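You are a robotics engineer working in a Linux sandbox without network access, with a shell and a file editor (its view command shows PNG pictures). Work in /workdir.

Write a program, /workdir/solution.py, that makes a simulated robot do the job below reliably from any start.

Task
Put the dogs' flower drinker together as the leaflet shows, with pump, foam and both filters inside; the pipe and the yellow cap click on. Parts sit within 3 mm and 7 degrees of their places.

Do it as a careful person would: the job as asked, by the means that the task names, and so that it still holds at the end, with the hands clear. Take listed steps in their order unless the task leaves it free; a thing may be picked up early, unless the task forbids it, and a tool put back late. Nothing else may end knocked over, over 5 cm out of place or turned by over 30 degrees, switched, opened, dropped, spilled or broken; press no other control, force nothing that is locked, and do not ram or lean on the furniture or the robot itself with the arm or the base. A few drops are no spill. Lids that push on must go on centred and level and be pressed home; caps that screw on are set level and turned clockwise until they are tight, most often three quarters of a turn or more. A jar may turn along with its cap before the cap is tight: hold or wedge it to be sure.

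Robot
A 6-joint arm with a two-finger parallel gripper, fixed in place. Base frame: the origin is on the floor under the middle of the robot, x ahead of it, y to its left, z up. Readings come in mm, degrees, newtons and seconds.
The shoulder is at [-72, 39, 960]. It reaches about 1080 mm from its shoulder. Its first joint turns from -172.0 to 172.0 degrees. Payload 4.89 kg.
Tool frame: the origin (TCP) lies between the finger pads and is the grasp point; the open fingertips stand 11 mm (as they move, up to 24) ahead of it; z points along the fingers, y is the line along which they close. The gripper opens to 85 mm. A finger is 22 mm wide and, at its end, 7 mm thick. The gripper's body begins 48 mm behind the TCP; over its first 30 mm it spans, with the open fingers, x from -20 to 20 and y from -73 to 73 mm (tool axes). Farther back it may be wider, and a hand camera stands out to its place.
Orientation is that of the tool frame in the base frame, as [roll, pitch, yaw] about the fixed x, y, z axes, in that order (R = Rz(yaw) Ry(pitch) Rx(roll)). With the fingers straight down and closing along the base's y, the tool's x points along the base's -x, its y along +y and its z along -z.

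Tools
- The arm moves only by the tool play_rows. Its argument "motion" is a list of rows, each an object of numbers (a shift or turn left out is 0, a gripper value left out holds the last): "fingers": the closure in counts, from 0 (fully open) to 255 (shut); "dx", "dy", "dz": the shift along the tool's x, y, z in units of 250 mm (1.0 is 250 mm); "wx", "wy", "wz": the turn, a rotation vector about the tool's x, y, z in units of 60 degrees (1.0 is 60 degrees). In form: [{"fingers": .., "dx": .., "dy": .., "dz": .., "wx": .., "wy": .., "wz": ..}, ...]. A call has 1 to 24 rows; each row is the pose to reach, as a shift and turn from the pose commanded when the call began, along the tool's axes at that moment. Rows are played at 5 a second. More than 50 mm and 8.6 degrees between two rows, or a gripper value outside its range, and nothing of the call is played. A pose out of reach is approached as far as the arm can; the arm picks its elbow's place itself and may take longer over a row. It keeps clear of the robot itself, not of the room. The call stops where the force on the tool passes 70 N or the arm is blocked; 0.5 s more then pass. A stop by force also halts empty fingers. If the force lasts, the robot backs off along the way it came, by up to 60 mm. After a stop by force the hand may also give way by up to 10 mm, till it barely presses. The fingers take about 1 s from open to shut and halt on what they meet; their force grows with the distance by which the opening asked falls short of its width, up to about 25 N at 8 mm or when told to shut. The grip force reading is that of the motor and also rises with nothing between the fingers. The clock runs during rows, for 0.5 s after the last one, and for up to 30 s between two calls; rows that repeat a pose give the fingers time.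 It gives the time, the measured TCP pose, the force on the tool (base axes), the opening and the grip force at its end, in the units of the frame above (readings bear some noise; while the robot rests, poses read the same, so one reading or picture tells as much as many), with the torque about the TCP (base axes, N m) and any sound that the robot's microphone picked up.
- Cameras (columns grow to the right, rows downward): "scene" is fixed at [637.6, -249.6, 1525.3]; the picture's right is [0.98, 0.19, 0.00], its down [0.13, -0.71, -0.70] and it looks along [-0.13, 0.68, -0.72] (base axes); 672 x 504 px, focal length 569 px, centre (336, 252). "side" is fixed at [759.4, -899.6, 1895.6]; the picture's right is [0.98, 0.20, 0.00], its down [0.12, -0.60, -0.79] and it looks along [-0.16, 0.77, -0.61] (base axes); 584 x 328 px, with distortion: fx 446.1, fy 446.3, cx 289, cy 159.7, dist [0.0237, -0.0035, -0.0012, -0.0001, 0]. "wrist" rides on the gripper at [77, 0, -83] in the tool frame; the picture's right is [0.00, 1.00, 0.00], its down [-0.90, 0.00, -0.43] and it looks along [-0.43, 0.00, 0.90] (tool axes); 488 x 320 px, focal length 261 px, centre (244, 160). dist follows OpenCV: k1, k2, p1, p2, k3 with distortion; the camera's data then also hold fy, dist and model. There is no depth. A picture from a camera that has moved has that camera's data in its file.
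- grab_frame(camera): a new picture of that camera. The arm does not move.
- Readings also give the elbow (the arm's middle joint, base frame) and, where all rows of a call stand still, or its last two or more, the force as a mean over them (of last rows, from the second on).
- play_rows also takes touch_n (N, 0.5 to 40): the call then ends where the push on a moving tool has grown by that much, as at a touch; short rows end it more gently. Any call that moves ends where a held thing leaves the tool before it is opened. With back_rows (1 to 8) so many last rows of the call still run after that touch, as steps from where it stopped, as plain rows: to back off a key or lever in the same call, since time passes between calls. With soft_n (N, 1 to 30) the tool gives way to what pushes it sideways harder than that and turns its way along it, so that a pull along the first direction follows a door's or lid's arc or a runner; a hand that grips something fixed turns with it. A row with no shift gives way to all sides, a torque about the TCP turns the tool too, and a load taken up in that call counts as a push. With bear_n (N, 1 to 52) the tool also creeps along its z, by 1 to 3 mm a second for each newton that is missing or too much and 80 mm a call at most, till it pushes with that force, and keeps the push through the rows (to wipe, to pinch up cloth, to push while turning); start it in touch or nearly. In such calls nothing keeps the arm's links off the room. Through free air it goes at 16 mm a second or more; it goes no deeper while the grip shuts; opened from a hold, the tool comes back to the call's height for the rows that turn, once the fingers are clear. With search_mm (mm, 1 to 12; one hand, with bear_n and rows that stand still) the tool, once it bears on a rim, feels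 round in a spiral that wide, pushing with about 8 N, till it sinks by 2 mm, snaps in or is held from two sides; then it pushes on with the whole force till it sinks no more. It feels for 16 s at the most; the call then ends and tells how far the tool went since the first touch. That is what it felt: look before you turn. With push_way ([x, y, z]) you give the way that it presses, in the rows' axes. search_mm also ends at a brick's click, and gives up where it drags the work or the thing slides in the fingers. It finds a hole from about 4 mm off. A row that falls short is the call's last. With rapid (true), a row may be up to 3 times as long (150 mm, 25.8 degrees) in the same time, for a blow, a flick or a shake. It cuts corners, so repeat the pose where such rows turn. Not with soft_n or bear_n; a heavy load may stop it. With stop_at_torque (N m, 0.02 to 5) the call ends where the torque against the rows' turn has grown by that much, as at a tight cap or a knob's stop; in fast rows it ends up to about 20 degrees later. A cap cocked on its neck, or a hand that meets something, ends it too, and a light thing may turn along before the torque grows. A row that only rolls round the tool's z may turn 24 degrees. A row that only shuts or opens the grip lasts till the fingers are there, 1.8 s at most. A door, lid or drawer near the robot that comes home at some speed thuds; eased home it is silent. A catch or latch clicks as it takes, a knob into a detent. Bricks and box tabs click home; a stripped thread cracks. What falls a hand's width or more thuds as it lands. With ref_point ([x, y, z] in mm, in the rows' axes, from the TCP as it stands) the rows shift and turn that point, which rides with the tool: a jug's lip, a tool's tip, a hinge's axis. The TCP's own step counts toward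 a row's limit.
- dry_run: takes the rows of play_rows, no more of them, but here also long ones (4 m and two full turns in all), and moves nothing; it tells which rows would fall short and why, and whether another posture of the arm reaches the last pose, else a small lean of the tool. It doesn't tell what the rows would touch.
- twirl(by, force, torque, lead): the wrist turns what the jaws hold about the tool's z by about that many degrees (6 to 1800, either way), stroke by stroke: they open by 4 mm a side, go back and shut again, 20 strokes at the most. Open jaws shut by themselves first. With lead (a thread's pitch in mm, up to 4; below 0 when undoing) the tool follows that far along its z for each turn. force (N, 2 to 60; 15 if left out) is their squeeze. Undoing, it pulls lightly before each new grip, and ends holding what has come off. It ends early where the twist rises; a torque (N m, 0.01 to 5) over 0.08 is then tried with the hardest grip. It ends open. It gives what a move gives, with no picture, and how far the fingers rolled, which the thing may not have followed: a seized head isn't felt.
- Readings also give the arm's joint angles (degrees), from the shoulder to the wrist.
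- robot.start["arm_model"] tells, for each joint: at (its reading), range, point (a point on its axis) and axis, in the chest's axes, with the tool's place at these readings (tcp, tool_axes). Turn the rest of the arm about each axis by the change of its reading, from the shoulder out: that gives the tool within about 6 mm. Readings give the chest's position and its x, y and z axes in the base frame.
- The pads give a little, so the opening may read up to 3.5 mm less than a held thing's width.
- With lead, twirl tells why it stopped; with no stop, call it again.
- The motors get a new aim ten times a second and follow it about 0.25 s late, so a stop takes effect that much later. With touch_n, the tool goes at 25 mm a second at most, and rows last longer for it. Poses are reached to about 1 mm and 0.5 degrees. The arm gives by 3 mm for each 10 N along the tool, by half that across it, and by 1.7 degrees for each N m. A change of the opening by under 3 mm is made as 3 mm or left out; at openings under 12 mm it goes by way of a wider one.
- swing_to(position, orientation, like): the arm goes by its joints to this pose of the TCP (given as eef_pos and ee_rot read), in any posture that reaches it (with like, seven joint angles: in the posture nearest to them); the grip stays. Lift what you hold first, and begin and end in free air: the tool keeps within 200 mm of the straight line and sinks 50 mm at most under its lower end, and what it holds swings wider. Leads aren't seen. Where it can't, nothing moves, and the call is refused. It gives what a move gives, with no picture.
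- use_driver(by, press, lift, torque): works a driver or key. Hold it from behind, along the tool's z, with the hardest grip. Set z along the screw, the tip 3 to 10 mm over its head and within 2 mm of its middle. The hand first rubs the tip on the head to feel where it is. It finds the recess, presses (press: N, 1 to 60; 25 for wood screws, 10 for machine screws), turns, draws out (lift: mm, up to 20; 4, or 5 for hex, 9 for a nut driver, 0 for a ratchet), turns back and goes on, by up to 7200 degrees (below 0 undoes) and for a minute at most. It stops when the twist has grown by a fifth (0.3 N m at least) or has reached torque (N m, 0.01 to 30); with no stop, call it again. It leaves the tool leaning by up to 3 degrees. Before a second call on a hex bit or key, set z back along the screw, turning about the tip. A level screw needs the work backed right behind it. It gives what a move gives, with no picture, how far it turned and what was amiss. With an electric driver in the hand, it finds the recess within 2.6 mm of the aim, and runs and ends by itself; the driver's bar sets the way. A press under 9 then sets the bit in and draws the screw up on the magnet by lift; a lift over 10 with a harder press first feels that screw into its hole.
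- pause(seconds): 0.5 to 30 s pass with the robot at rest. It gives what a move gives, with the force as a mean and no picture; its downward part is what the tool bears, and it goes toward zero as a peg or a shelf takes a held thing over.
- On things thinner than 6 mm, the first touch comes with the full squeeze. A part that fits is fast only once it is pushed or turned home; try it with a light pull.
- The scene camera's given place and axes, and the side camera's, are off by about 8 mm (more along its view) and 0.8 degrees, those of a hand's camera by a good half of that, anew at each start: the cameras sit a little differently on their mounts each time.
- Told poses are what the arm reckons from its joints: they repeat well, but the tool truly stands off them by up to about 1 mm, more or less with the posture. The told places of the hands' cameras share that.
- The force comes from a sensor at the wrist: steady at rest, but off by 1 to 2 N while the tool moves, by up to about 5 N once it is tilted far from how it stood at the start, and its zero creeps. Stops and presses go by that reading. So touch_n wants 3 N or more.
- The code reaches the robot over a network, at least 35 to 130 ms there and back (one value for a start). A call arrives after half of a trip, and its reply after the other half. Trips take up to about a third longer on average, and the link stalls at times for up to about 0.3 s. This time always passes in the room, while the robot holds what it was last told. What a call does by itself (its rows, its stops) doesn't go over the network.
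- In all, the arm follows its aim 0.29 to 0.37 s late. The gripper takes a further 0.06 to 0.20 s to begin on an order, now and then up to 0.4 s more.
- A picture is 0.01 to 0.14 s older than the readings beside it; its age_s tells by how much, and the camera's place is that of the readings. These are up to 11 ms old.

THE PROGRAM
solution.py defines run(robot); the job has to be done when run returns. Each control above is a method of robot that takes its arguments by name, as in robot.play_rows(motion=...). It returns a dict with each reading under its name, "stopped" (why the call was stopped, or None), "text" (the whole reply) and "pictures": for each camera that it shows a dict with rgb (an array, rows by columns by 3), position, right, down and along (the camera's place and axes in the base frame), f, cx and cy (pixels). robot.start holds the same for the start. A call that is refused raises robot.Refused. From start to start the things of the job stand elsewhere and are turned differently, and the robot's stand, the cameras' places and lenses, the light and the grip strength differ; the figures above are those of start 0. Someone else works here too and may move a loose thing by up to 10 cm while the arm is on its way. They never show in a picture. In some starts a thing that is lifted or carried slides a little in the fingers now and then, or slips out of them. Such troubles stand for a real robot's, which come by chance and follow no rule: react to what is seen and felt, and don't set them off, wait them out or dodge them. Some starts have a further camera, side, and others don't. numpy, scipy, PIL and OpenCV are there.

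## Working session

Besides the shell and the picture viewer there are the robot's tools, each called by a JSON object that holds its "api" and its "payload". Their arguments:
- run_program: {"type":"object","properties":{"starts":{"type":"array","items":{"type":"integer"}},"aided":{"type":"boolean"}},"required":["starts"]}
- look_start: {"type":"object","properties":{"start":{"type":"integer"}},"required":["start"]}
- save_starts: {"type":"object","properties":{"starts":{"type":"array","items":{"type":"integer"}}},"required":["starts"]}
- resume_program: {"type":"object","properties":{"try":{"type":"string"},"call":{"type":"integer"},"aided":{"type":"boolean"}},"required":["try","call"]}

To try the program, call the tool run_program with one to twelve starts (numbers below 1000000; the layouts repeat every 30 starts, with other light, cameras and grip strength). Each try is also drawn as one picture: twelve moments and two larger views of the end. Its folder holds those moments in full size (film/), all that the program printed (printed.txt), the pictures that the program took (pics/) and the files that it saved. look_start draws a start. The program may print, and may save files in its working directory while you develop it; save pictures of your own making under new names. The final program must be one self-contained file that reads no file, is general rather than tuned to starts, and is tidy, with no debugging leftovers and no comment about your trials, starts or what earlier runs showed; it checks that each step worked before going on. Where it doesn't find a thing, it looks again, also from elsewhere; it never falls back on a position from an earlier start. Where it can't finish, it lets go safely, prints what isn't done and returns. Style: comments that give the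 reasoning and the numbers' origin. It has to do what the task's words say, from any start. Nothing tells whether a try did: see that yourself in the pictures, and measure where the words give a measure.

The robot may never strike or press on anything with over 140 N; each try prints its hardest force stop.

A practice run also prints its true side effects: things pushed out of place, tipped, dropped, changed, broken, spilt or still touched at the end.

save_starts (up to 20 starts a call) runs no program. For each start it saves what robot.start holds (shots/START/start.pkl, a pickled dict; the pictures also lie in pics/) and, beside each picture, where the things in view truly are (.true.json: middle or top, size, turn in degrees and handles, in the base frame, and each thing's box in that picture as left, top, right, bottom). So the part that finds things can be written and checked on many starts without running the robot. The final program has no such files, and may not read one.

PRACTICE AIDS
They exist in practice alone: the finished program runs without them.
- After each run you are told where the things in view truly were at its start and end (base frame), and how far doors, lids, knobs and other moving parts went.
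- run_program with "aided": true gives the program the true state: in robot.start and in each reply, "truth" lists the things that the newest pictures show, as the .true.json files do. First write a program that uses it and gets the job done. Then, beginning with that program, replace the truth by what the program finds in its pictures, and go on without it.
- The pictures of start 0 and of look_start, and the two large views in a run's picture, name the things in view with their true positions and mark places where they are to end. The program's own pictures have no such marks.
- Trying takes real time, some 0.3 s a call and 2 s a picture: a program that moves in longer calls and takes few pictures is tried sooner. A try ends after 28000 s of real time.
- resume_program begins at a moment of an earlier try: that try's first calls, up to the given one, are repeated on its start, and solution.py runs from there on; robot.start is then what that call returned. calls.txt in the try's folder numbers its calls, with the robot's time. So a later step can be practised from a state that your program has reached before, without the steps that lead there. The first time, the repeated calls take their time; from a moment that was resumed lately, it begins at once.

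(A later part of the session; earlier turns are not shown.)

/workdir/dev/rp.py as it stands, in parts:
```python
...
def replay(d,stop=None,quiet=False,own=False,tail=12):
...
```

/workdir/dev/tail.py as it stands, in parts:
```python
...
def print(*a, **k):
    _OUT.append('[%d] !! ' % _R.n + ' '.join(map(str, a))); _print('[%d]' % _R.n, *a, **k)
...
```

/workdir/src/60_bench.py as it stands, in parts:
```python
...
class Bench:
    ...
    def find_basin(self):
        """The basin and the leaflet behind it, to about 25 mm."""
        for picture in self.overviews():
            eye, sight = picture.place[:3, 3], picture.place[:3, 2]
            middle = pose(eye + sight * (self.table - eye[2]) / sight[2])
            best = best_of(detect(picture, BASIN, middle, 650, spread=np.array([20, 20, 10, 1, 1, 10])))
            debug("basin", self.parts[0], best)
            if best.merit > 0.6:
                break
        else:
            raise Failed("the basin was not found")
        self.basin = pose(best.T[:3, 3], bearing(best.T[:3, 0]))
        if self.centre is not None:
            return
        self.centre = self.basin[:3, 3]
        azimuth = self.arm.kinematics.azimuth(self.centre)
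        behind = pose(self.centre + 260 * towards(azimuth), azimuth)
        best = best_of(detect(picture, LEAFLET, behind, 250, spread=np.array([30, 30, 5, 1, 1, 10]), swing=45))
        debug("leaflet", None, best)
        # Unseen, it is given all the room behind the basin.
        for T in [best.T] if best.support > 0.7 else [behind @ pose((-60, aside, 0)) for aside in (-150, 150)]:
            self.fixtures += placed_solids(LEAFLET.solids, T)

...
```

```bash
cd /workdir && export OMP_NUM_THREADS=1 && sed -i 's/for T in \[best.T\] if best.support > 0.7 else/for T in [best.T] if best.support > 0.6 else/' src/60_bench.py && python3 - <<'E' 2>&1 | cut -c1-170
import sys; sys.path[:0]=['dev']
from rp import *
g=replay('023_start33',stop=4,tail=3); print(g['bench'].cameras['wrist'].gain*100)
E
echo; grep -E "^\[(17[0-9]|18[0-9]|19[0-9])\]" runs/023_start30/debug.txt | cut -c1-180; echo; grep -E "^\[(5[5-9]|6[0-9]|7[0-9])\]" runs/023_start32/debug.txt | cut -c1-180;  echo; grep -E "^\[(17[3-9]|18[0-9])\]" runs/023_start34/debug.txt | cut -c1-180; echo;  grep -E "^\[(4[0-9]|5[0-9]|6[0-9]|7[0-9])\]" runs/023_start31/debug.txt | cut -c1-180
```

```text
-> End('end')
[1] basin basin m0.91 s0.91 c2.03 v1.00 at [564.6 410.5 775.4] err [ 9.6 -5.5  4.4] tilt 0/0
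[1] leaflet  m0.94 s0.94 c1.41 v0.87
[3] calibrate basin m0.97 s0.97 c1.85 v1.00 at [551.4 412.3 768.8] err [-3.6 -3.7 -2.2] tilt 0/0
[ 92.3 119.7 137.3]

[171] held slid daisy m0.88 s0.88 c1.06 v0.93 at [589.6 457.9 883.7] err [ 1.6 -0.1 -0.3] tilt 1/0 [-0.3 -0.7 -0.2  0.1  0.  -0.1] firm 0.88
[171] follow deck m0.67 s0.97 c1.43 v0.52 at [588.4 457.5 824.3] err [ 0.4 -0.5 -0.7] tilt 0/0 [-1.2 -0.2  0.   0.  -0.   0.6]
[173] down daisy [ -0.2   0.4 -14.    0.1  -0.1   0.2] 0.8  True
[175] down daisy [ 1.3 -0.5 -8.1 -0.  -0.1  0.1] 0.3  True
[178] down daisy [ 0.6  0.5  0.9 -0.  -0.2  0.2] 1.4  True
[183] follow deck m0.99 s0.99 c1.43 v0.83 at [588.3 457.8 824.3] err [ 0.3 -0.2 -0.7] tilt 0/0 [ 0.2  0.3  0.   0.  -0.  -0.6]
[183] seated daisy m0.93 s0.93 c1.10 v1.00 at [589.3 458.  842.8] err [ 0.3 -1.  -0.2] tilt 0/1 [ 0.8 -0.5  0.5  0.3  0.8 -9.5]
[183] !! Trying again: the daisy does not sit right.
[185] close daisy m0.92 s0.92 c1.10 v1.00 at [589.5 457.9 843.1] err [ 0.5 -1.1  0.1] tilt 0/1
[187] settle daisy m0.94 s0.94 c1.10 v1.00 at [589.2 458.  843.1] err [ 0.2 -1.   0.1] tilt 0/1 free 0.92 [-0.1 -0.  88.8 -0.4  1.1 -0. ] False
[190] grip daisy 57.6 [61.7 -1.2  0.1] [-0.4  0.4  0.5] 0.0
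[196] follow deck m1.00 s1.00 c1.43 v0.83 at [588.3 457.7 824.3] err [ 0.3 -0.3 -0.7] tilt 0/0 [-0. -0. -0.  0. -0.  0.]
[196] seated daisy m0.93 s0.93 c1.10 v1.00 at [589.7 457.6 842.7] err [ 0.7 -0.4 -0.3] tilt 0/1 [ 0.8 -1.2  0.4 -0.9  0.1  0.3]
[198] close cap m0.83 s0.83 c1.43 v1.00 at [709.2 138.6 750.6] err [ 1.2 -0.4 -1.4] tilt 0/2

[56] follow basin m0.76 s0.76 c1.87 v0.75 at [628.9 410.  770.4] err [-0.1 -1.  -0.6] tilt 0/0 [ 0.2 -0.2  0.   0.  -0.  -0.1]
[56] seated pump m0.95 s0.95 c1.28 v1.00 at [625.  417.1 763.3] err [-1.  -0.9 -4.7] tilt 0/1 [ 0.3  0.2  0.9  0.1 -1.2  0.1]
[58] close pipe m0.95 s0.95 c1.28 v1.00 at [439.9 470.7 754.3] err [-0.1 -1.3  2.3] tilt 93/92
[60] settle pipe m0.89 s0.89 c1.34 v1.00 at [438.7 470.6 752.1] err [-1.3 -1.4  0.1] tilt 93/93 free 0.85 [ 0.7 -0.  -0.  -0.  -2.2  0. ] True
[62] !! Trying again: the fingers met something at the pipe.
[65] close pipe m0.96 s0.96 c1.30 v1.00 at [439.7 470.6 754.3] err [-0.3 -1.4  2.3] tilt 93/92
[67] settle pipe m0.98 s0.98 c1.35 v1.00 at [439.8 470.9 752.1] err [-0.2 -1.1  0.1] tilt 93/93 free 0.95 [-0.8 -0.  -0.  -0.  -0.1  0. ] True
[70] grip pipe 14.0 [30.4  6.2 -0. ] [ 0.4  0.2 -0. ] 15.0
[78] close pipe m0.96 s0.96 c1.29 v1.00 at [402.3 539.4 753.9] err [-0.7 -0.6  1.9] tilt 93/92

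[173] follow deck m0.93 s0.93 c1.43 v0.83 at [731.4 442.5 824.6] err [-0.6  0.5 -0.4] tilt 0/0 [0.5 0.2 0.  0.  0.  0. ]
[173] seated daisy m0.89 s0.89 c1.11 v1.00 at [731.  442.5 843.3] err [-0.   0.5  0.3] tilt 0/0 [-0.4 -0.2  0.7  0.3  0.1 -0.2]
[175] close cap m0.83 s0.83 c1.43 v1.00 at [858.3 117.1 754. ] err [-0.7  1.1  2. ] tilt 0/1
[177] settle cap m0.91 s0.91 c1.43 v1.00 at [858.8 117.3 752.1] err [-0.2  1.3  0.1] tilt 0/0 free 0.86 [ 0.   0.   0.6  0.1 -0.   0. ] True
[179] !! Trying again: the fingers met something at the cap.
[182] close cap m0.78 s0.78 c1.43 v1.00 at [858.6 117.3 754.6] err [-0.4  1.3  2.6] tilt 0/1
[184] settle cap m0.93 s0.93 c1.43 v1.00 at [859.  116.8 752.1] err [0.  0.8 0.1] tilt 0/0 free 0.82 [ 0.1  0.  -0.7  0.3 -0.5 -0. ] True
[187] grip cap 22.8 [25.8  0.   0. ] [ 0.2 -0.2 -0.3] 0

[41] settle pump m0.97 s0.97 c1.43 v1.00 at [294.4 526.8 757.9] err [ 0.4 -1.2 -6.1] tilt 0/0 free 1.00 [ 0.2  0.   0.6  0.1 -0.7  0. ] True
[44] grip pump 36.1 [51.3  0.  -0. ] [0.  0.2 0.1] 0.0
[45] >> stopped in row 3: the held thing left the tool; the commande | None
[45] !! Trying again: a move was stopped in row 3: the held thing left the tool; the commanded pose is now the measured one.
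[50] refresh cap
[50] search pump m0.98 s0.98 c1.40 v1.00 at [296.7 525.6 759.3] err [ 0.7 -1.4 -4.7] tilt 0/0
[52] examine above pump m0.97 s0.97 c1.41 v1.00 at [296.2 525.6 759.6] err [ 0.2 -1.4 -4.4] tilt 0/0
[54] examine pump m0.93 s0.93 c1.42 v1.00 at [296.6 526.2 758.2] err [ 0.6 -0.8 -5.8] tilt 0/1
[54] follow basin m0.00 s0.00 c0.00 v0.00 at [647.8 407.7 769.9] err [ 0.8 -1.3 -1.1] tilt 0/0 [0. 0. 0. 0. 0. 0.]
[54] refresh cap
[56] settle pump m0.97 s0.97 c1.43 v1.00 at [296.8 526.1 757.9] err [ 0.8 -0.9 -6.1] tilt 0/0 free 0.92 [ 0.3  0.   0.4  0.2 -1.  -0. ] True
[59] grip pump 36.1 [50.5  0.  -0. ] [ 0.1 -0.1  0.2] 0.0
[63] held slid pump m0.86 s0.87 c1.27 v0.74 at [649.3 414.4 836.6] err [ 0.3 -0.6 -5.4] tilt 0/0 [-1.2  0.3 -1.2  0.  -0.1 -0.1] firm 0.87
[63] follow basin m0.68 s0.82 c1.95 v0.62 at [647.7 408.5 769.9] err [ 0.7 -0.5 -1.1] tilt 0/0 [-0.7 -0.2  0.  -0.  -0.   0. ]
[65] down pump [ 0.5  0.3 -8.2 -0.2  0.1 -0.2] -1.3  True
[67] down pump [-1.3 -1.5 -1.5 -0.6  0.3  0.4] 0.4  True
[72] follow basin m0.80 s0.81 c1.89 v0.74 at [646.1 407.4 769.9] err [ 0.1 -0.6 -1.1] tilt 0/0 [ 1.2 -1.4  0.   0.  -0.  -0.1]
[72] seated pump m0.96 s0.96 c1.36 v1.00 at [646.7 415.1 762.5] err [ 0.7 -0.9 -5.5] tilt 0/1 [ 0.4  0.1  0.6  0.5 -0.4 -0.1]
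[74] close pipe m0.92 s0.92 c1.26 v1.00 at [449.3 491.1 753. ] err [ 0.3 -0.9  1. ] tilt 93/92
[74] refresh cap
[76] settle pipe m0.94 s0.94 c1.33 v1.00 at [449.4 491.2 751.7] err [ 0.4 -0.8 -0.3] tilt 93/93 free 0.93 [-0.  -0.  -0.1 -0.  -1.8  0. ] True
[79] grip pipe 14.0 [ 45.1 -48.2   0. ] [-0.3 -0.3  0.3] 0.0
```

```bash
cd /workdir && ls -la . src dev && wc -l src/*.py && cat dev/build.sh && cat dev/tail.py
```

```text
.:
total 132
drwxr-xr-x  9 agent agent  4096 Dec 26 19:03 .
drwxr-xr-x 22 root  root   4096 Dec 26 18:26 ..
drwxr-xr-x 10 agent agent  4096 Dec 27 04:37 dev
drwxr-xr-x  2 agent agent  4096 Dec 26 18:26 pics
drwxr-xr-x 69 agent agent  4096 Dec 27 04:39 runs
drwxr-xr-x 72 agent agent  4096 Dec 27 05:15 shots
-rw-r--r--  1 agent agent 92033 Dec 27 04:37 solution.py
drwxr-xr-x  2 agent agent  4096 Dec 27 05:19 src
drwxr-xr-x  3 agent agent  4096 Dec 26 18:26 start0
-rw-r--r--  1 agent agent   314 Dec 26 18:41 tr.py
drwxr-xr-x  2 agent agent  4096 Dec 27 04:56 v

dev:
total 180
drwxr-xr-x 10 agent agent 4096 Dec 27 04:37 .
drwxr-xr-x  9 agent agent 4096 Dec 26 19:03 ..
-rw-r--r--  1 agent agent  115 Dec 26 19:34 build.sh
-rw-r--r--  1 agent agent  176 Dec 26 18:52 cal16.npy
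-rw-r--r--  1 agent agent  176 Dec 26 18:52 cal16b.npy
-rw-r--r--  1 agent agent 2911 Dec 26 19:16 cals.pkl
drwxr-xr-x  2 agent agent 4096 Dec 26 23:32 cases
-rw-r--r--  1 agent agent  854 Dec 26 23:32 cs.py
-rw-r--r--  1 agent agent 1300 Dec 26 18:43 e1.py
-rw-r--r--  1 agent agent 1720 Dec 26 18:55 e2.py
-rw-r--r--  1 agent agent 2985 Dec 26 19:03 e3.py
-rw-r--r--  1 agent agent 2211 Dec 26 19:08 e4.py
-rw-r--r--  1 agent agent 1980 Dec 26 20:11 e5.py
-rw-r--r--  1 agent agent  235 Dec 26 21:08 ed.py
-rw-r--r--  1 agent agent  854 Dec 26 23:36 ev_follow.py
-rw-r--r--  1 agent agent 1184 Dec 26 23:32 ev_held.py
-rw-r--r--  1 agent agent 1291 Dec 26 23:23 harvest.py
-rw-r--r--  1 agent agent 2279 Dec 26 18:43 lib0.py
-rw-r--r--  1 agent agent 1297 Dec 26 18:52 m1.py
-rw-r--r--  1 agent agent 1467 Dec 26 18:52 m2.py
-rw-r--r--  1 agent agent 9099 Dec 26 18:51 meas.py
-rw-r--r--  1 agent agent  726 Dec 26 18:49 mont.py
-rw-r--r--  1 agent agent  770 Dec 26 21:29 probe_drag.py
-rw-r--r--  1 agent agent 3658 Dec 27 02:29 rp.py
drwxr-xr-x  2 agent agent 4096 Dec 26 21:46 src_014
drwxr-xr-x  2 agent agent 4096 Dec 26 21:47 src_016
drwxr-xr-x  2 agent agent 4096 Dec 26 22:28 src_017
drwxr-xr-x  2 agent agent 4096 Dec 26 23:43 src_018
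drwxr-xr-x  2 agent agent 4096 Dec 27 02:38 src_019
drwxr-xr-x  2 agent agent 4096 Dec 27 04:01 src_020
drwxr-xr-x  2 agent agent 4096 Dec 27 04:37 src_023
-rw-r--r--  1 agent agent 2365 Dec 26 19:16 t1.py
-rw-r--r--  1 agent agent 3047 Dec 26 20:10 t10.py
-rw-r--r--  1 agent agent  492 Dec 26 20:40 t11.py
-rw-r--r--  1 agent agent 2392 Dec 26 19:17 t2.py
-rw-r--r--  1 agent agent  909 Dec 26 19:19 t3.py
-rw-r--r--  1 agent agent 2766 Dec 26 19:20 t4.py
-rw-r--r--  1 agent agent  783 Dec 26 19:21 t5.py
-rw-r--r--  1 agent agent 1182 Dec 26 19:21 t6.py
-rw-r--r--  1 agent agent 1841 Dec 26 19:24 t7.py
-rw-r--r--  1 agent agent  726 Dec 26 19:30 t8.py
-rw-r--r--  1 agent agent 1719 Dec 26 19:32 t9.py
-rw-r--r--  1 agent agent 4095 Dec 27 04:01 tail.py

src:
total 104
drwxr-xr-x 2 agent agent  4096 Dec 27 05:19 .
drwxr-xr-x 9 agent agent  4096 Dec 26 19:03 ..
-rw-r--r-- 1 agent agent  2469 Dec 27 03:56 10_geometry.py
-rw-r--r-- 1 agent agent 13643 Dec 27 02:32 20_shapes.py
-rw-r--r-- 1 agent agent 16196 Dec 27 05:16 30_vision.py
-rw-r--r-- 1 agent agent  9765 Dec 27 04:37 50_arm.py
-rw-r--r-- 1 agent agent 23935 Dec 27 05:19 60_bench.py
-rw-r--r-- 1 agent agent 22177 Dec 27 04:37 70_fitter.py
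   94 src/10_geometry.py
  249 src/20_shapes.py
  295 src/30_vision.py
  192 src/50_arm.py
  421 src/60_bench.py
  427 src/70_fitter.py
 1678 total
cd /workdir; cat src/*.py dev/tail.py > solution.py; python3 -c "import ast;ast.parse(open('solution.py').read())"


# ---- development only ----
import pickle, time, traceback, os
np.set_printoptions(suppress=True, precision=1, linewidth=200)
_NAMES = {'drinker pump': PUMP, 'filter foam': FOAM, 'filter pan': PAN, 'charcoal filter': FILTER, 'drinking deck': DECK, 'daisy ring': RING, 'riser pipe': PIPE, 'spout cap': CAP, 'drinker parts tray': TRAY, 'drinker basin': BASIN}
_R = None
_OUT = []
_print = print
def print(*a, **k):
    _OUT.append('[%d] !! ' % _R.n + ' '.join(map(str, a))); _print('[%d]' % _R.n, *a, **k)
def debug(what, part, s, *more):
    out = '[%d] %s %s' % (_R.n, what, part.shape.name if part else '')
    if s is not None and s.T is not None:
        out += ' m%.2f s%.2f c%.2f v%.2f' % (s.merit, s.support, s.colour, s.share)
        if part is not None:
            c = apply(s.T, part.shape.middle); out += ' at %s' % c
            ts = [t for t in _R.truth or [] if _NAMES.get(t['name']) is part.shape]
            if ts:
                t = min(ts, key=lambda t: np.linalg.norm(c - t['centre'])); out += ' err %s tilt %d/%.0f' % (c - t['centre'], t['tilt'], tilt(s.T))
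    _OUT.append(' '.join(map(str, (out, *more))))
def _pack(r):
    r = dict(r)
    if r.get('pictures'):
        r['pictures'] = {k: dict(v, rgb=cv2.imencode('.png', np.asarray(v['rgb']))[1]) for k, v in r['pictures'].items()}
    return r
_P_DROP = 0
_ONLY = None
def _inject(s, name, k):
    import sys
    if not _P_DROP or name != 'play_rows' or type(s.r).__name__ == 'Fake': return False
    f, names, part = sys._getframe(), [], None
    while f:
        names.append(f.f_code.co_name)
        if f.f_code.co_name == 'put': part = f.f_locals.get('part')
        f = f.f_back
    rows = k['motion']
    if 'fingers' in rows[0]: s.fingers = rows[0]['fingers']
    if 'rng' not in s.__dict__: s.rng = np.random.default_rng(int(abs(np.asarray(s.start['pictures']['scene']['rgb'], float).sum())) + _SEED); s.drops = {}
    if part is None or 'recover' in names or 'release' in names or 'press' in names or 'refind_drinker' in names or s.drops.get(id(part), 0) >= 1: return False
    if _ONLY and part.shape.name not in _ONLY: return False
    hit = np.flatnonzero(s.rng.random(len(rows)) < _P_DROP * (0.4 if 'touch_n' in k else 1))
    if not len(hit): return False
    i = int(hit[0]); s.drops[id(part)] = s.drops.get(id(part), 0) + 1
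    rows = rows[:i + 3]
    rows += [dict(rows[-1]) for _ in range(min(2, 24 - len(rows)))]
    rows[i]['fingers'] = max(0, s.fingers - 70); k['motion'] = rows
    _OUT.append('[%d] ======== INJECT %s row %d of %s' % (s.n, part.shape.name, i, 'lower' if 'touch_n' in k else 'travel' if 'travel' in names else 'other'))
    return True
_SEED = 0
class _Logger:
    def __init__(s, robot):
        s.r, s.start, s.Refused, s.n = robot, robot.start, robot.Refused, 0
        s.log, s.truth = [('start', {}, _pack(robot.start))], robot.start.get('truth')
    def __getattr__(s, name):
        def call(**k):
            s.n += 1
            if type(s.r).__name__ != 'Fake' and (s.n > 520 or time.process_time() > 750): raise RuntimeError('dev budget used up')
            inject = _inject(s, name, k)
            try: r = getattr(s.r, name)(**k)
            except s.Refused as e:
                s.log.append((name, k, {'refused': str(e)})); raise
            if inject: r = dict(r, stopped='INJECTED: the held thing left the tool')
            s.log.append((name, k, _pack(r)))
            if r.get('stopped') and 'as much as was asked' not in r['stopped'] and 'it sank' not in r['stopped'] or r.get('heard') and r['heard'] != 'snap': _OUT.append('[%d] >> %s | %s' % (s.n, (r.get('stopped') or '')[:60], r.get('heard')))
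            if r.get('truth') and name == 'grab_frame': s.truth = r['truth']
            return r
        return call
_run = run
def run(robot):
    global _R
    _R = _Logger(robot); t = time.process_time()
    try: _run(_R)
    except Exception: print(traceback.format_exc()[-700:])
    print('cpu %.0f calls %d' % (time.process_time() - t, _R.n))
    open('debug.txt', 'w').write('\n'.join(_OUT) + '\n')
    pickle.dump(_R.log, open('log.pkl', 'wb'))
```

```bash
cd /workdir && cat src/10_geometry.py src/20_shapes.py
```

```text
import contextlib
import functools
import itertools

import cv2
import numpy as np
from scipy.ndimage import gaussian_filter1d
from scipy.spatial.transform import Rotation


# ------------------------------------------------------------------------------------------------
# Poses are 4 x 4 matrices; lengths are in mm and angles in degrees.
# ------------------------------------------------------------------------------------------------

def pose(xyz=(0, 0, 0), yaw=0.0, pitch=0.0, roll=0.0):
    T = np.eye(4)
    T[:3, :3] = Rotation.from_euler("xyz", (roll, pitch, yaw), degrees=True).as_matrix()
    T[:3, 3] = xyz
    return T


def inverse(T):
    return np.linalg.inv(T)


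def apply(T, points):
    return np.asarray(points, float) @ T[:3, :3].T + T[:3, 3]


def shifted(T, by):
    """The pose moved along the base's axes."""
    T = T.copy()
    T[:3, 3] += by
    return T


def raised(T, height):
    return shifted(T, (0, 0, height))


def from_twist(twist):
    """A pose from a shift and a rotation vector."""
    T = np.eye(4)
    T[:3, :3] = Rotation.from_rotvec(twist[3:], degrees=True).as_matrix()
    T[:3, 3] = twist[:3]
    return T


def to_twist(T):
    return np.r_[T[:3, 3], Rotation.from_matrix(T[:3, :3]).as_rotvec(degrees=True)]


def gap(A, B):
    """Distance and angle between two poses."""
    twist = to_twist(inverse(A) @ B)
    return np.linalg.norm(twist[:3]), np.linalg.norm(twist[3:])


def wrap(angle, period=360.0):
    return (angle + period / 2) % period - period / 2


def bearing(vector):
    return np.degrees(np.arctan2(vector[1], vector[0]))


def towards(angle):
    return np.array([np.cos(np.radians(angle)), np.sin(np.radians(angle)), 0.0])


def tilt(T):
    return np.degrees(np.arccos(np.clip(T[2, 2], -1, 1)))


FINGERS_DOWN = pose(pitch=180)


def hand(xyz, heading, lean=0.0, roll=0.0):
    """A tool pose. The hand camera looks along `heading`; `lean` swings the fingers that way."""
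    return pose(xyz, heading, -lean, roll) @ FINGERS_DOWN


def backed_off(T, distance):
    """Where a hand comes from to reach a pose: from above, but in the plane midway between its fingers."""
    up = np.array([0, 0, 1.0]) - T[2, 1] * T[:3, 1]
    return shifted(T, distance * up / np.linalg.norm(up))


def hand_angles(T):
    """Heading, lean and roll of a tool pose."""
    roll, pitch, yaw = Rotation.from_matrix((T @ FINGERS_DOWN)[:3, :3]).as_euler("xyz", degrees=True)
    return np.array([yaw, -pitch, roll])


# ------------------------------------------------------------------------------------------------
# Shapes. Each thing is a set of edges, which the cameras fit, and of convex solids, which hide
# edges and stand in the hand's way. The sizes are measured on the parts. A thing's origin lies
# in the middle of its underside, and its x runs along the basin's length.
# ------------------------------------------------------------------------------------------------

CLEAR, FAINT = 1.0, 0.25    # how surely an edge shows: outlines always, creases in some light only


def stroke(a, b, trust=CLEAR, lighter=0, spacing=3.0):
    """Rows of point, tangent, trust and lighter side (+1 left, seen from above; 0 either)."""
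    a, b = np.array(a, float), np.array(b, float)
    length = np.linalg.norm(b - a)
    count = max(2, round(length / spacing))
    along = (np.arange(count)[:, None] + 1.0) / (count + 1)
    return np.c_[a + (b - a) * along, np.tile([*(b - a) / length, trust, lighter], (count, 1))]


def arc(radius, z, trust=CLEAR, lighter=0, centre=(0, 0), span=(0, 360), count=24):
    t = np.radians(span[0] + (span[1] - span[0]) * (np.arange(count) + 0.5) / count)
    return np.c_[centre[0] + radius * np.cos(t), centre[1] + radius * np.sin(t), np.full(count, z),
                 -np.sin(t), np.cos(t), np.tile([0, trust, lighter], (count, 1))]


CORNERS = np.array([(1, 1), (-1, 1), (-1, -1), (1, -1)])


def oblong(a, b, z, trust=CLEAR, lighter=0, x=0.0, corner=0.0, spacing=3.0):
    """A level rectangle of half sides a and b, counter-clockwise, so its left is its inside."""
    rows = []
    for i, (start, end) in enumerate(zip(CORNERS, np.roll(CORNERS, -1, 0))):
        inset = (end - start) / 2 * corner
        rows.append(stroke([*start * (a, b) + inset + (x, 0), z], [*end * (a, b) - inset + (x, 0), z],
                           trust, lighter, spacing))
        if corner:
            centre = start * (a - corner, b - corner) + (x, 0)
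            rows.append(arc(corner, z, trust, lighter, centre, (90 * i, 90 * i + 90), 3))
    return np.vstack(rows)


def box_edges(a, b, z0, z1):
    """The twelve edges of a box; those of its underside lie in its shadow."""
    return [oblong(a, b, z1), oblong(a, b, z0, 0.4)] + [stroke([*c, z0], [*c, z1]) for c in CORNERS * (a, b)]


def solid(planes):
    """A convex solid is a table of 18 planes (outward normal and offset), filled up by repeats."""
    return np.resize(planes, (18, 4)).astype(float)


def block(x0, x1, y0, y1, z0, z1, cuts=()):
    return solid([*np.c_[np.vstack([np.eye(3), -np.eye(3)]), [x1, y1, z1, -x0, -y0, -z0]], *cuts])


def slab(a, b, z0, z1, corner):
    return block(-a, a, -b, b, z0, z1, [(*c / np.sqrt(2), 0, (a + b) / np.sqrt(2) - 0.46 * corner) for c in CORNERS])


def post(radius, z0, z1, x=0.0, y=0.0):
    t = np.arange(16) * np.pi / 8
    sides = np.c_[np.cos(t), np.sin(t), 0 * t, radius * np.cos(np.pi / 16) + x * np.cos(t) + y * np.sin(t)]
    return solid([*sides, (0, 0, 1, z1), (0, 0, -1, -z0)])


def walls(a, b, thick, z0, z1):
    """Four walls round an opening of half sides a and b."""
    A, B = a + thick, b + thick
    return [block(a, A, -B, B, z0, z1), block(-A, -a, -B, B, z0, z1),
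            block(-a, a, b, B, z0, z1), block(-a, a, -B, -b, z0, z1)]


def placed_solids(solids, T):
    """The solids of a thing at pose T, in the frame that T is given in."""
    return list(np.asarray(solids) @ np.block([[T[:3, :3].T, (T[:3, 3] @ T[:3, :3])[:, None]], [0, 0, 0, 1]]))


def within(points, solids, distance):
    """Those solids that may come within a distance of the box round the points."""
    table, low, high = np.reshape(solids, (-1, 18, 4)), points.min(0), points.max(0)
    apart = table[..., :3] @ (low + high) / 2 - abs(table[..., :3]) @ (high - low) / 2 - table[..., 3]
    return table[apart.max(1) < distance]


def hidden(points, eye, solids):
    """Which points a solid hides from the eye; solids shrink by 0.3 mm, so as to show their own edges."""
    table = within(np.vstack([points, eye]), solids, 0)
    normals = table[..., :3].reshape(-1, 3).T
    room, rate = table[..., 3].ravel() - 0.3 - points @ normals, (eye - points) @ normals
    t = room / np.where(rate == 0, 1e-9, rate)
    enters, leaves = (v.reshape(len(points), -1, 18) for v in (np.where(rate < 0, t, 0), np.where(rate >= 0, t, 1)))
    return (enters.max(2).clip(0) < leaves.min(2).clip(None, 1)).any(1)


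def clearance(points, solids, enough=30.0):
    """The least distance of the points from the solids, at least, and up to `enough`; below 0 inside one."""
    return min(((s[:, :3] @ points.T - s[:, 3:]).max(0).min() for s in within(points, solids, enough)), default=enough)


class Shape:
    def __init__(self, name, colour, size, core, symmetry, edges, solids, barrels=(), rests=(), flips=False, tint=0.7):
        self.name, self.colour, self.solids = name, colour, solids
        self.pure_colour = "pure black" if colour == "black" else colour    # away from its blurred edges
        self.size = np.array(size, float)
        self.middle = np.array([0, 0, size[2] / 2])
        self.reach = np.linalg.norm(self.size) / 2
        self.core = core            # a ring of this radius round the middle shows the thing's colour,
        self.tint = tint            # at least over this share
        self.symmetry = symmetry    # it looks the same after this turn; 0 if it is round
        turns = [pose(yaw=yaw) for yaw in range(0, 360, symmetry or 1)]
        self.likes = np.array(turns + [turn @ pose((0, 0, size[2]), roll=180) for turn in turns if flips])
        self.edges = np.vstack(edges)
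        self.barrels = barrels      # round walls (radius, z0, z1, x, trust), whose outline follows the eye
        self.points = np.vstack([self.edges[:, :3], self.edges[:, :3] * (1, 1, 0)])
        # The ways it can lie on a floor, each given by pitch and roll; the handiest comes first.
        self.rests = [self.grounded(pose(pitch=pitch, roll=roll)) for pitch, roll in rests or [(0, 0)]]

    def grounded(self, T):
        """Turned like T, with the middle over the origin and the lowest point at height 0."""
        T = shifted(T, -apply(T, self.middle))
        return raised(T, -apply(T, self.points)[:, 2].min())

    def outline(self, eye):
        """The edges that face an eye, given in the shape's own frame."""
        rows = [self.edges]
        for radius, z0, z1, x, trust in self.barrels:
            way = eye[:2] - (x, 0)
            half = np.degrees(np.arccos(min(1.0, radius / max(np.linalg.norm(way), 1e-6))))
            for angle in (bearing(way) + half, bearing(way) - half):
                foot = radius * towards(angle) + (x, 0, 0)
                rows.append(stroke(foot + (0, 0, z0), foot + (0, 0, z1), trust, spacing=2.0))
        rows = np.vstack(rows)
        rows = rows[~hidden(rows[:, :3], eye, self.solids)]
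        if self.colour == "black":      # black on black hardly shows
            rows[hidden(rows[:, :3], 2 * rows[:, :3] - eye, self.solids), 6] = FAINT
        return rows


def petal_tips():
    tip = arc(7.25, 10.7, centre=(22.2, 0), span=(-80, 80), count=7)
    turns = [pose(yaw=45 * k) for k in range(8)]
    return [np.c_[apply(T, tip[:, :3]), apply(T, tip[:, 3:6]), tip[:, 6:]] for T in turns]


def deck_slots():
    """Both sides of each of the ten dark slots."""
    return [stroke((x - 19 * way, y - 0.9 * way, 4.4), (x + 19 * way, y - 0.9 * way, 4.4), CLEAR, -1, 9)
            for x in (-54, 54) for y in range(-20, 21, 10) for way in (1, -1)]


BOX_RESTS = [(0, 0), (90, 0), (0, 90)]


def foam(width):
    """The foam narrows evenly in a grip."""
    return Shape("foam", "blue", (40, width, 30), 9, 180, box_edges(20, width / 2, 0, 30),
                 [block(-20, 20, -width / 2, width / 2, 0, 30)], rests=BOX_RESTS, flips=True)


FLOOR, FRAME_TOP, RIM = 8.0, 17.0, 62.0     # the basin's floor, the white frame on it, its rim
PUMP_X, FOAM_X, FILTER_X = -8.0, -57.7, 50.2    # middles of the pockets
TRAY_FLOOR, TRAY_RIM = 4.0, 12.0

# The lamps glare on the basin's floor, so less of it looks teal.
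BASIN = Shape("basin", "teal", (180, 130, 62), 50, 360,
              [oblong(90, 65, RIM, corner=16, spacing=7), oblong(82.4, 57.4, RIM, lighter=-1, spacing=7),
               oblong(82.4, 57.4, FLOOR, FAINT, spacing=14), oblong(51.5, 22.3, FRAME_TOP, lighter=1, x=-30.7, spacing=5),
               oblong(24.5, 18.5, FRAME_TOP, lighter=-1, x=PUMP_X, spacing=5),
               oblong(20.5, 18.5, FRAME_TOP, lighter=-1, x=FOAM_X, spacing=5)],
              walls(82.4, 57.4, 7.6, 0, RIM) + [block(-83, 83, -58, 58, 0, FLOOR)], tint=0.4)
PUMP = Shape("pump", "black", (48, 36, 30), 9, 360,
             box_edges(24, 18, 0, 30) + [arc(3.4, 40, centre=(8, 0), count=12)],
             [block(-24, 24, -18, 18, 0, 30), post(4.3, 29, 38, 8)], [(4.3, 30, 38, 8, CLEAR)],
             rests=BOX_RESTS + [(-90, 0), (0, -90), (196, 0)])
FOAM = foam(36)
PIPE = Shape("pipe", "green", (21, 21, 80), 2, 0,
             [arc(10.4, 0), arc(10.4, 12, FAINT), arc(7, 72, FAINT, count=16), arc(3, 80, count=8)],
             [post(10.4, 0, 12), post(7, 0, 72), post(4.5, 0, 77)],
             [(10.4, 0, 12, 0, CLEAR), (7, 12, 72, 0, CLEAR), (4.5, 72, 77, 0, CLEAR)],
             rests=[(93.2, 0), (0, 0)])     # it lies on its collar and its far end
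PAN = Shape("pan", "white", (180, 130, 33), 25, 180,
            [oblong(90, 65, 20.2, corner=16, spacing=7), arc(16, 33.6, FAINT), arc(7.4, 33.6)]
            + [oblong(20.7, 25.7, 20.2, 0.5, x=x, spacing=5) for x in (-FILTER_X, FILTER_X)],
            [post(16, 19, 33.5), block(-29.5, 29.5, -65, 65, 8, 20), block(-78, 78, 25.7, 65, 8, 20),
             block(-78, 78, -65, -25.7, 8, 20), block(70.9, 90, -53, 53, 8, 20),
             block(-90, -70.9, -53, 53, 8, 20), block(-82, 82, -57, 57, 0, 6)],
            [(16, 20, 33, 0, FAINT)])
FILTER = Shape("filter", "black", (40, 50, 14), 11, 180,
               box_edges(19.7, 24.7, 1.2, 13.3), [block(-19.7, 19.7, -24.7, 24.7, 1.2, 13.3)],
               rests=BOX_RESTS, flips=True)
# A filter in its pocket ends flush and is as dark as the gap round it: only the pocket's outline shows.
FLUSH_FILTER = Shape("filter", "black", FILTER.size, 11, 180, [oblong(20.7, 25.7, 14.2)], FILTER.solids)
DECK = Shape("deck", "steel", (180, 130, 22), 35, 180,
             [oblong(90, 64.9, 4, corner=16, spacing=7), arc(22, 22.4, FAINT), arc(7.4, 22.4)] + deck_slots(),
             [slab(90, 65, 0, 4, 16), post(22, 0, 22)], [(22, 4, 22, 0, FAINT)])
RING = Shape("daisy", "white", (58, 58, 14), 16, 45,
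             [arc(12, 14, FAINT), arc(7.3, 14), arc(7.3, 0)] + petal_tips(), [post(12, 0, 14), post(29, 0, 10)],
             rests=[(0, 0), (-67.5, 90), (180, 0)])     # on edge, it stands on two petals
CAP = Shape("cap", "yellow", (23, 23, 17), 4, 0,
            [arc(11.6, 0.4, 0.5), arc(11.6, 10.4), arc(9.1, 15.5), arc(7.3, 0, 0.5)],
            [post(11.6, 0, 10.4), post(9.1, 0, 15.5)], [(11.6, 0, 10.4, 0, CLEAR)],
            rests=[(0, 0), (90, 0), (180, 0)])
TRAY = Shape("tray", "brown", (280, 310, 12), 120, 180,
             [oblong(139, 153, TRAY_RIM, lighter=-1, corner=7, spacing=12)],
             walls(136, 151, 4, 0, TRAY_RIM) + [block(-138, 138, -153, 153, 0, TRAY_FLOOR)],
             tint=0.4)      # the parts cover much of it
PEG = post(4, 0, 16, 91, -90)       # stands in the tray that holds the pipe
# An A3 board that leans back by 27 degrees; the solid takes in its stand.
LEAFLET = Shape("leaflet", "white", (135, 420, 265), 40, 360,
                [stroke((-67, y, 0), (67, y, 265), spacing=12) for y in (-210, 210)]
                + [stroke((x, -210, z), (x, 210, z), spacing=12) for x, z in ((-67, 0), (67, 265))],
                [block(-67, 130, -210, 210, 0, 265, [(-0.892, 0, 0.451, 60)])])


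def tip_ahead(opening):
    """How far the fingertips stand ahead of the TCP: they swing on 57 mm links, 11 to 24.5 mm."""
    return np.sqrt(57.15 ** 2 - (opening / 2 - 5) ** 2) - 32.5


def finger_solids(opening):
    """What hides things from the hand camera, in the tool frame: two fingers and their links."""
    tip, half = tip_ahead(opening), opening / 2
    return [block(-12.5, 12.5, half - 1, half + 10, tip - 40, tip + 1.5),
            block(-12.5, 12.5, -half - 10, 1 - half, tip - 40, tip + 1.5),
            block(-9, 9, half, half + 20, tip - 40, tip - 8), block(-9, 9, -half - 20, -half, tip - 40, tip - 8),
            block(-21, 21, half, 80, -120, tip - 37), block(-21, 21, -80, -half, -120, tip - 37),
            block(-21, 21, -80, 80, -120, -46)]


def skin(x0, x1, y0, y1, z0, z1, spacing):
    """Points on the faces of a box."""
    axes = [np.linspace(a, b, int(np.ceil((b - a) / spacing)) + 1) for a, b in ((x0, x1), (y0, y1), (z0, z1))]
    points = np.stack(np.meshgrid(*axes), -1).reshape(-1, 3)
    return points[((points == (x0, y0, z0)) | (points == (x1, y1, z1))).any(1)]


@functools.cache
def finger_points(opening):
    """Both fingers, which thicken toward their links."""
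    tip, half = tip_ahead(opening), opening / 2
    one = np.vstack([skin(-11, 11, half, half + 7.5, tip - 12, tip, 4),
                     skin(-11, 11, half, half + 14, tip - 28, tip - 18, 6),
                     skin(-14, 14, half, half + 24, tip - 42, tip - 35, 7),
                     skin(-18, 18, half, half + 31, -48, max(-47, tip - 50), 8)])
    return np.vstack([one, one * (1, -1, 1)])


# The gripper's body, the wrist behind it and the camera.
BODY = np.vstack([skin(-20, 20, -73, 73, -78, -48, 13), skin(-54, 54, -54, 54, -200, -88, 19),
                  skin(50, 105, -35, 35, -110, -65, 18)])
```

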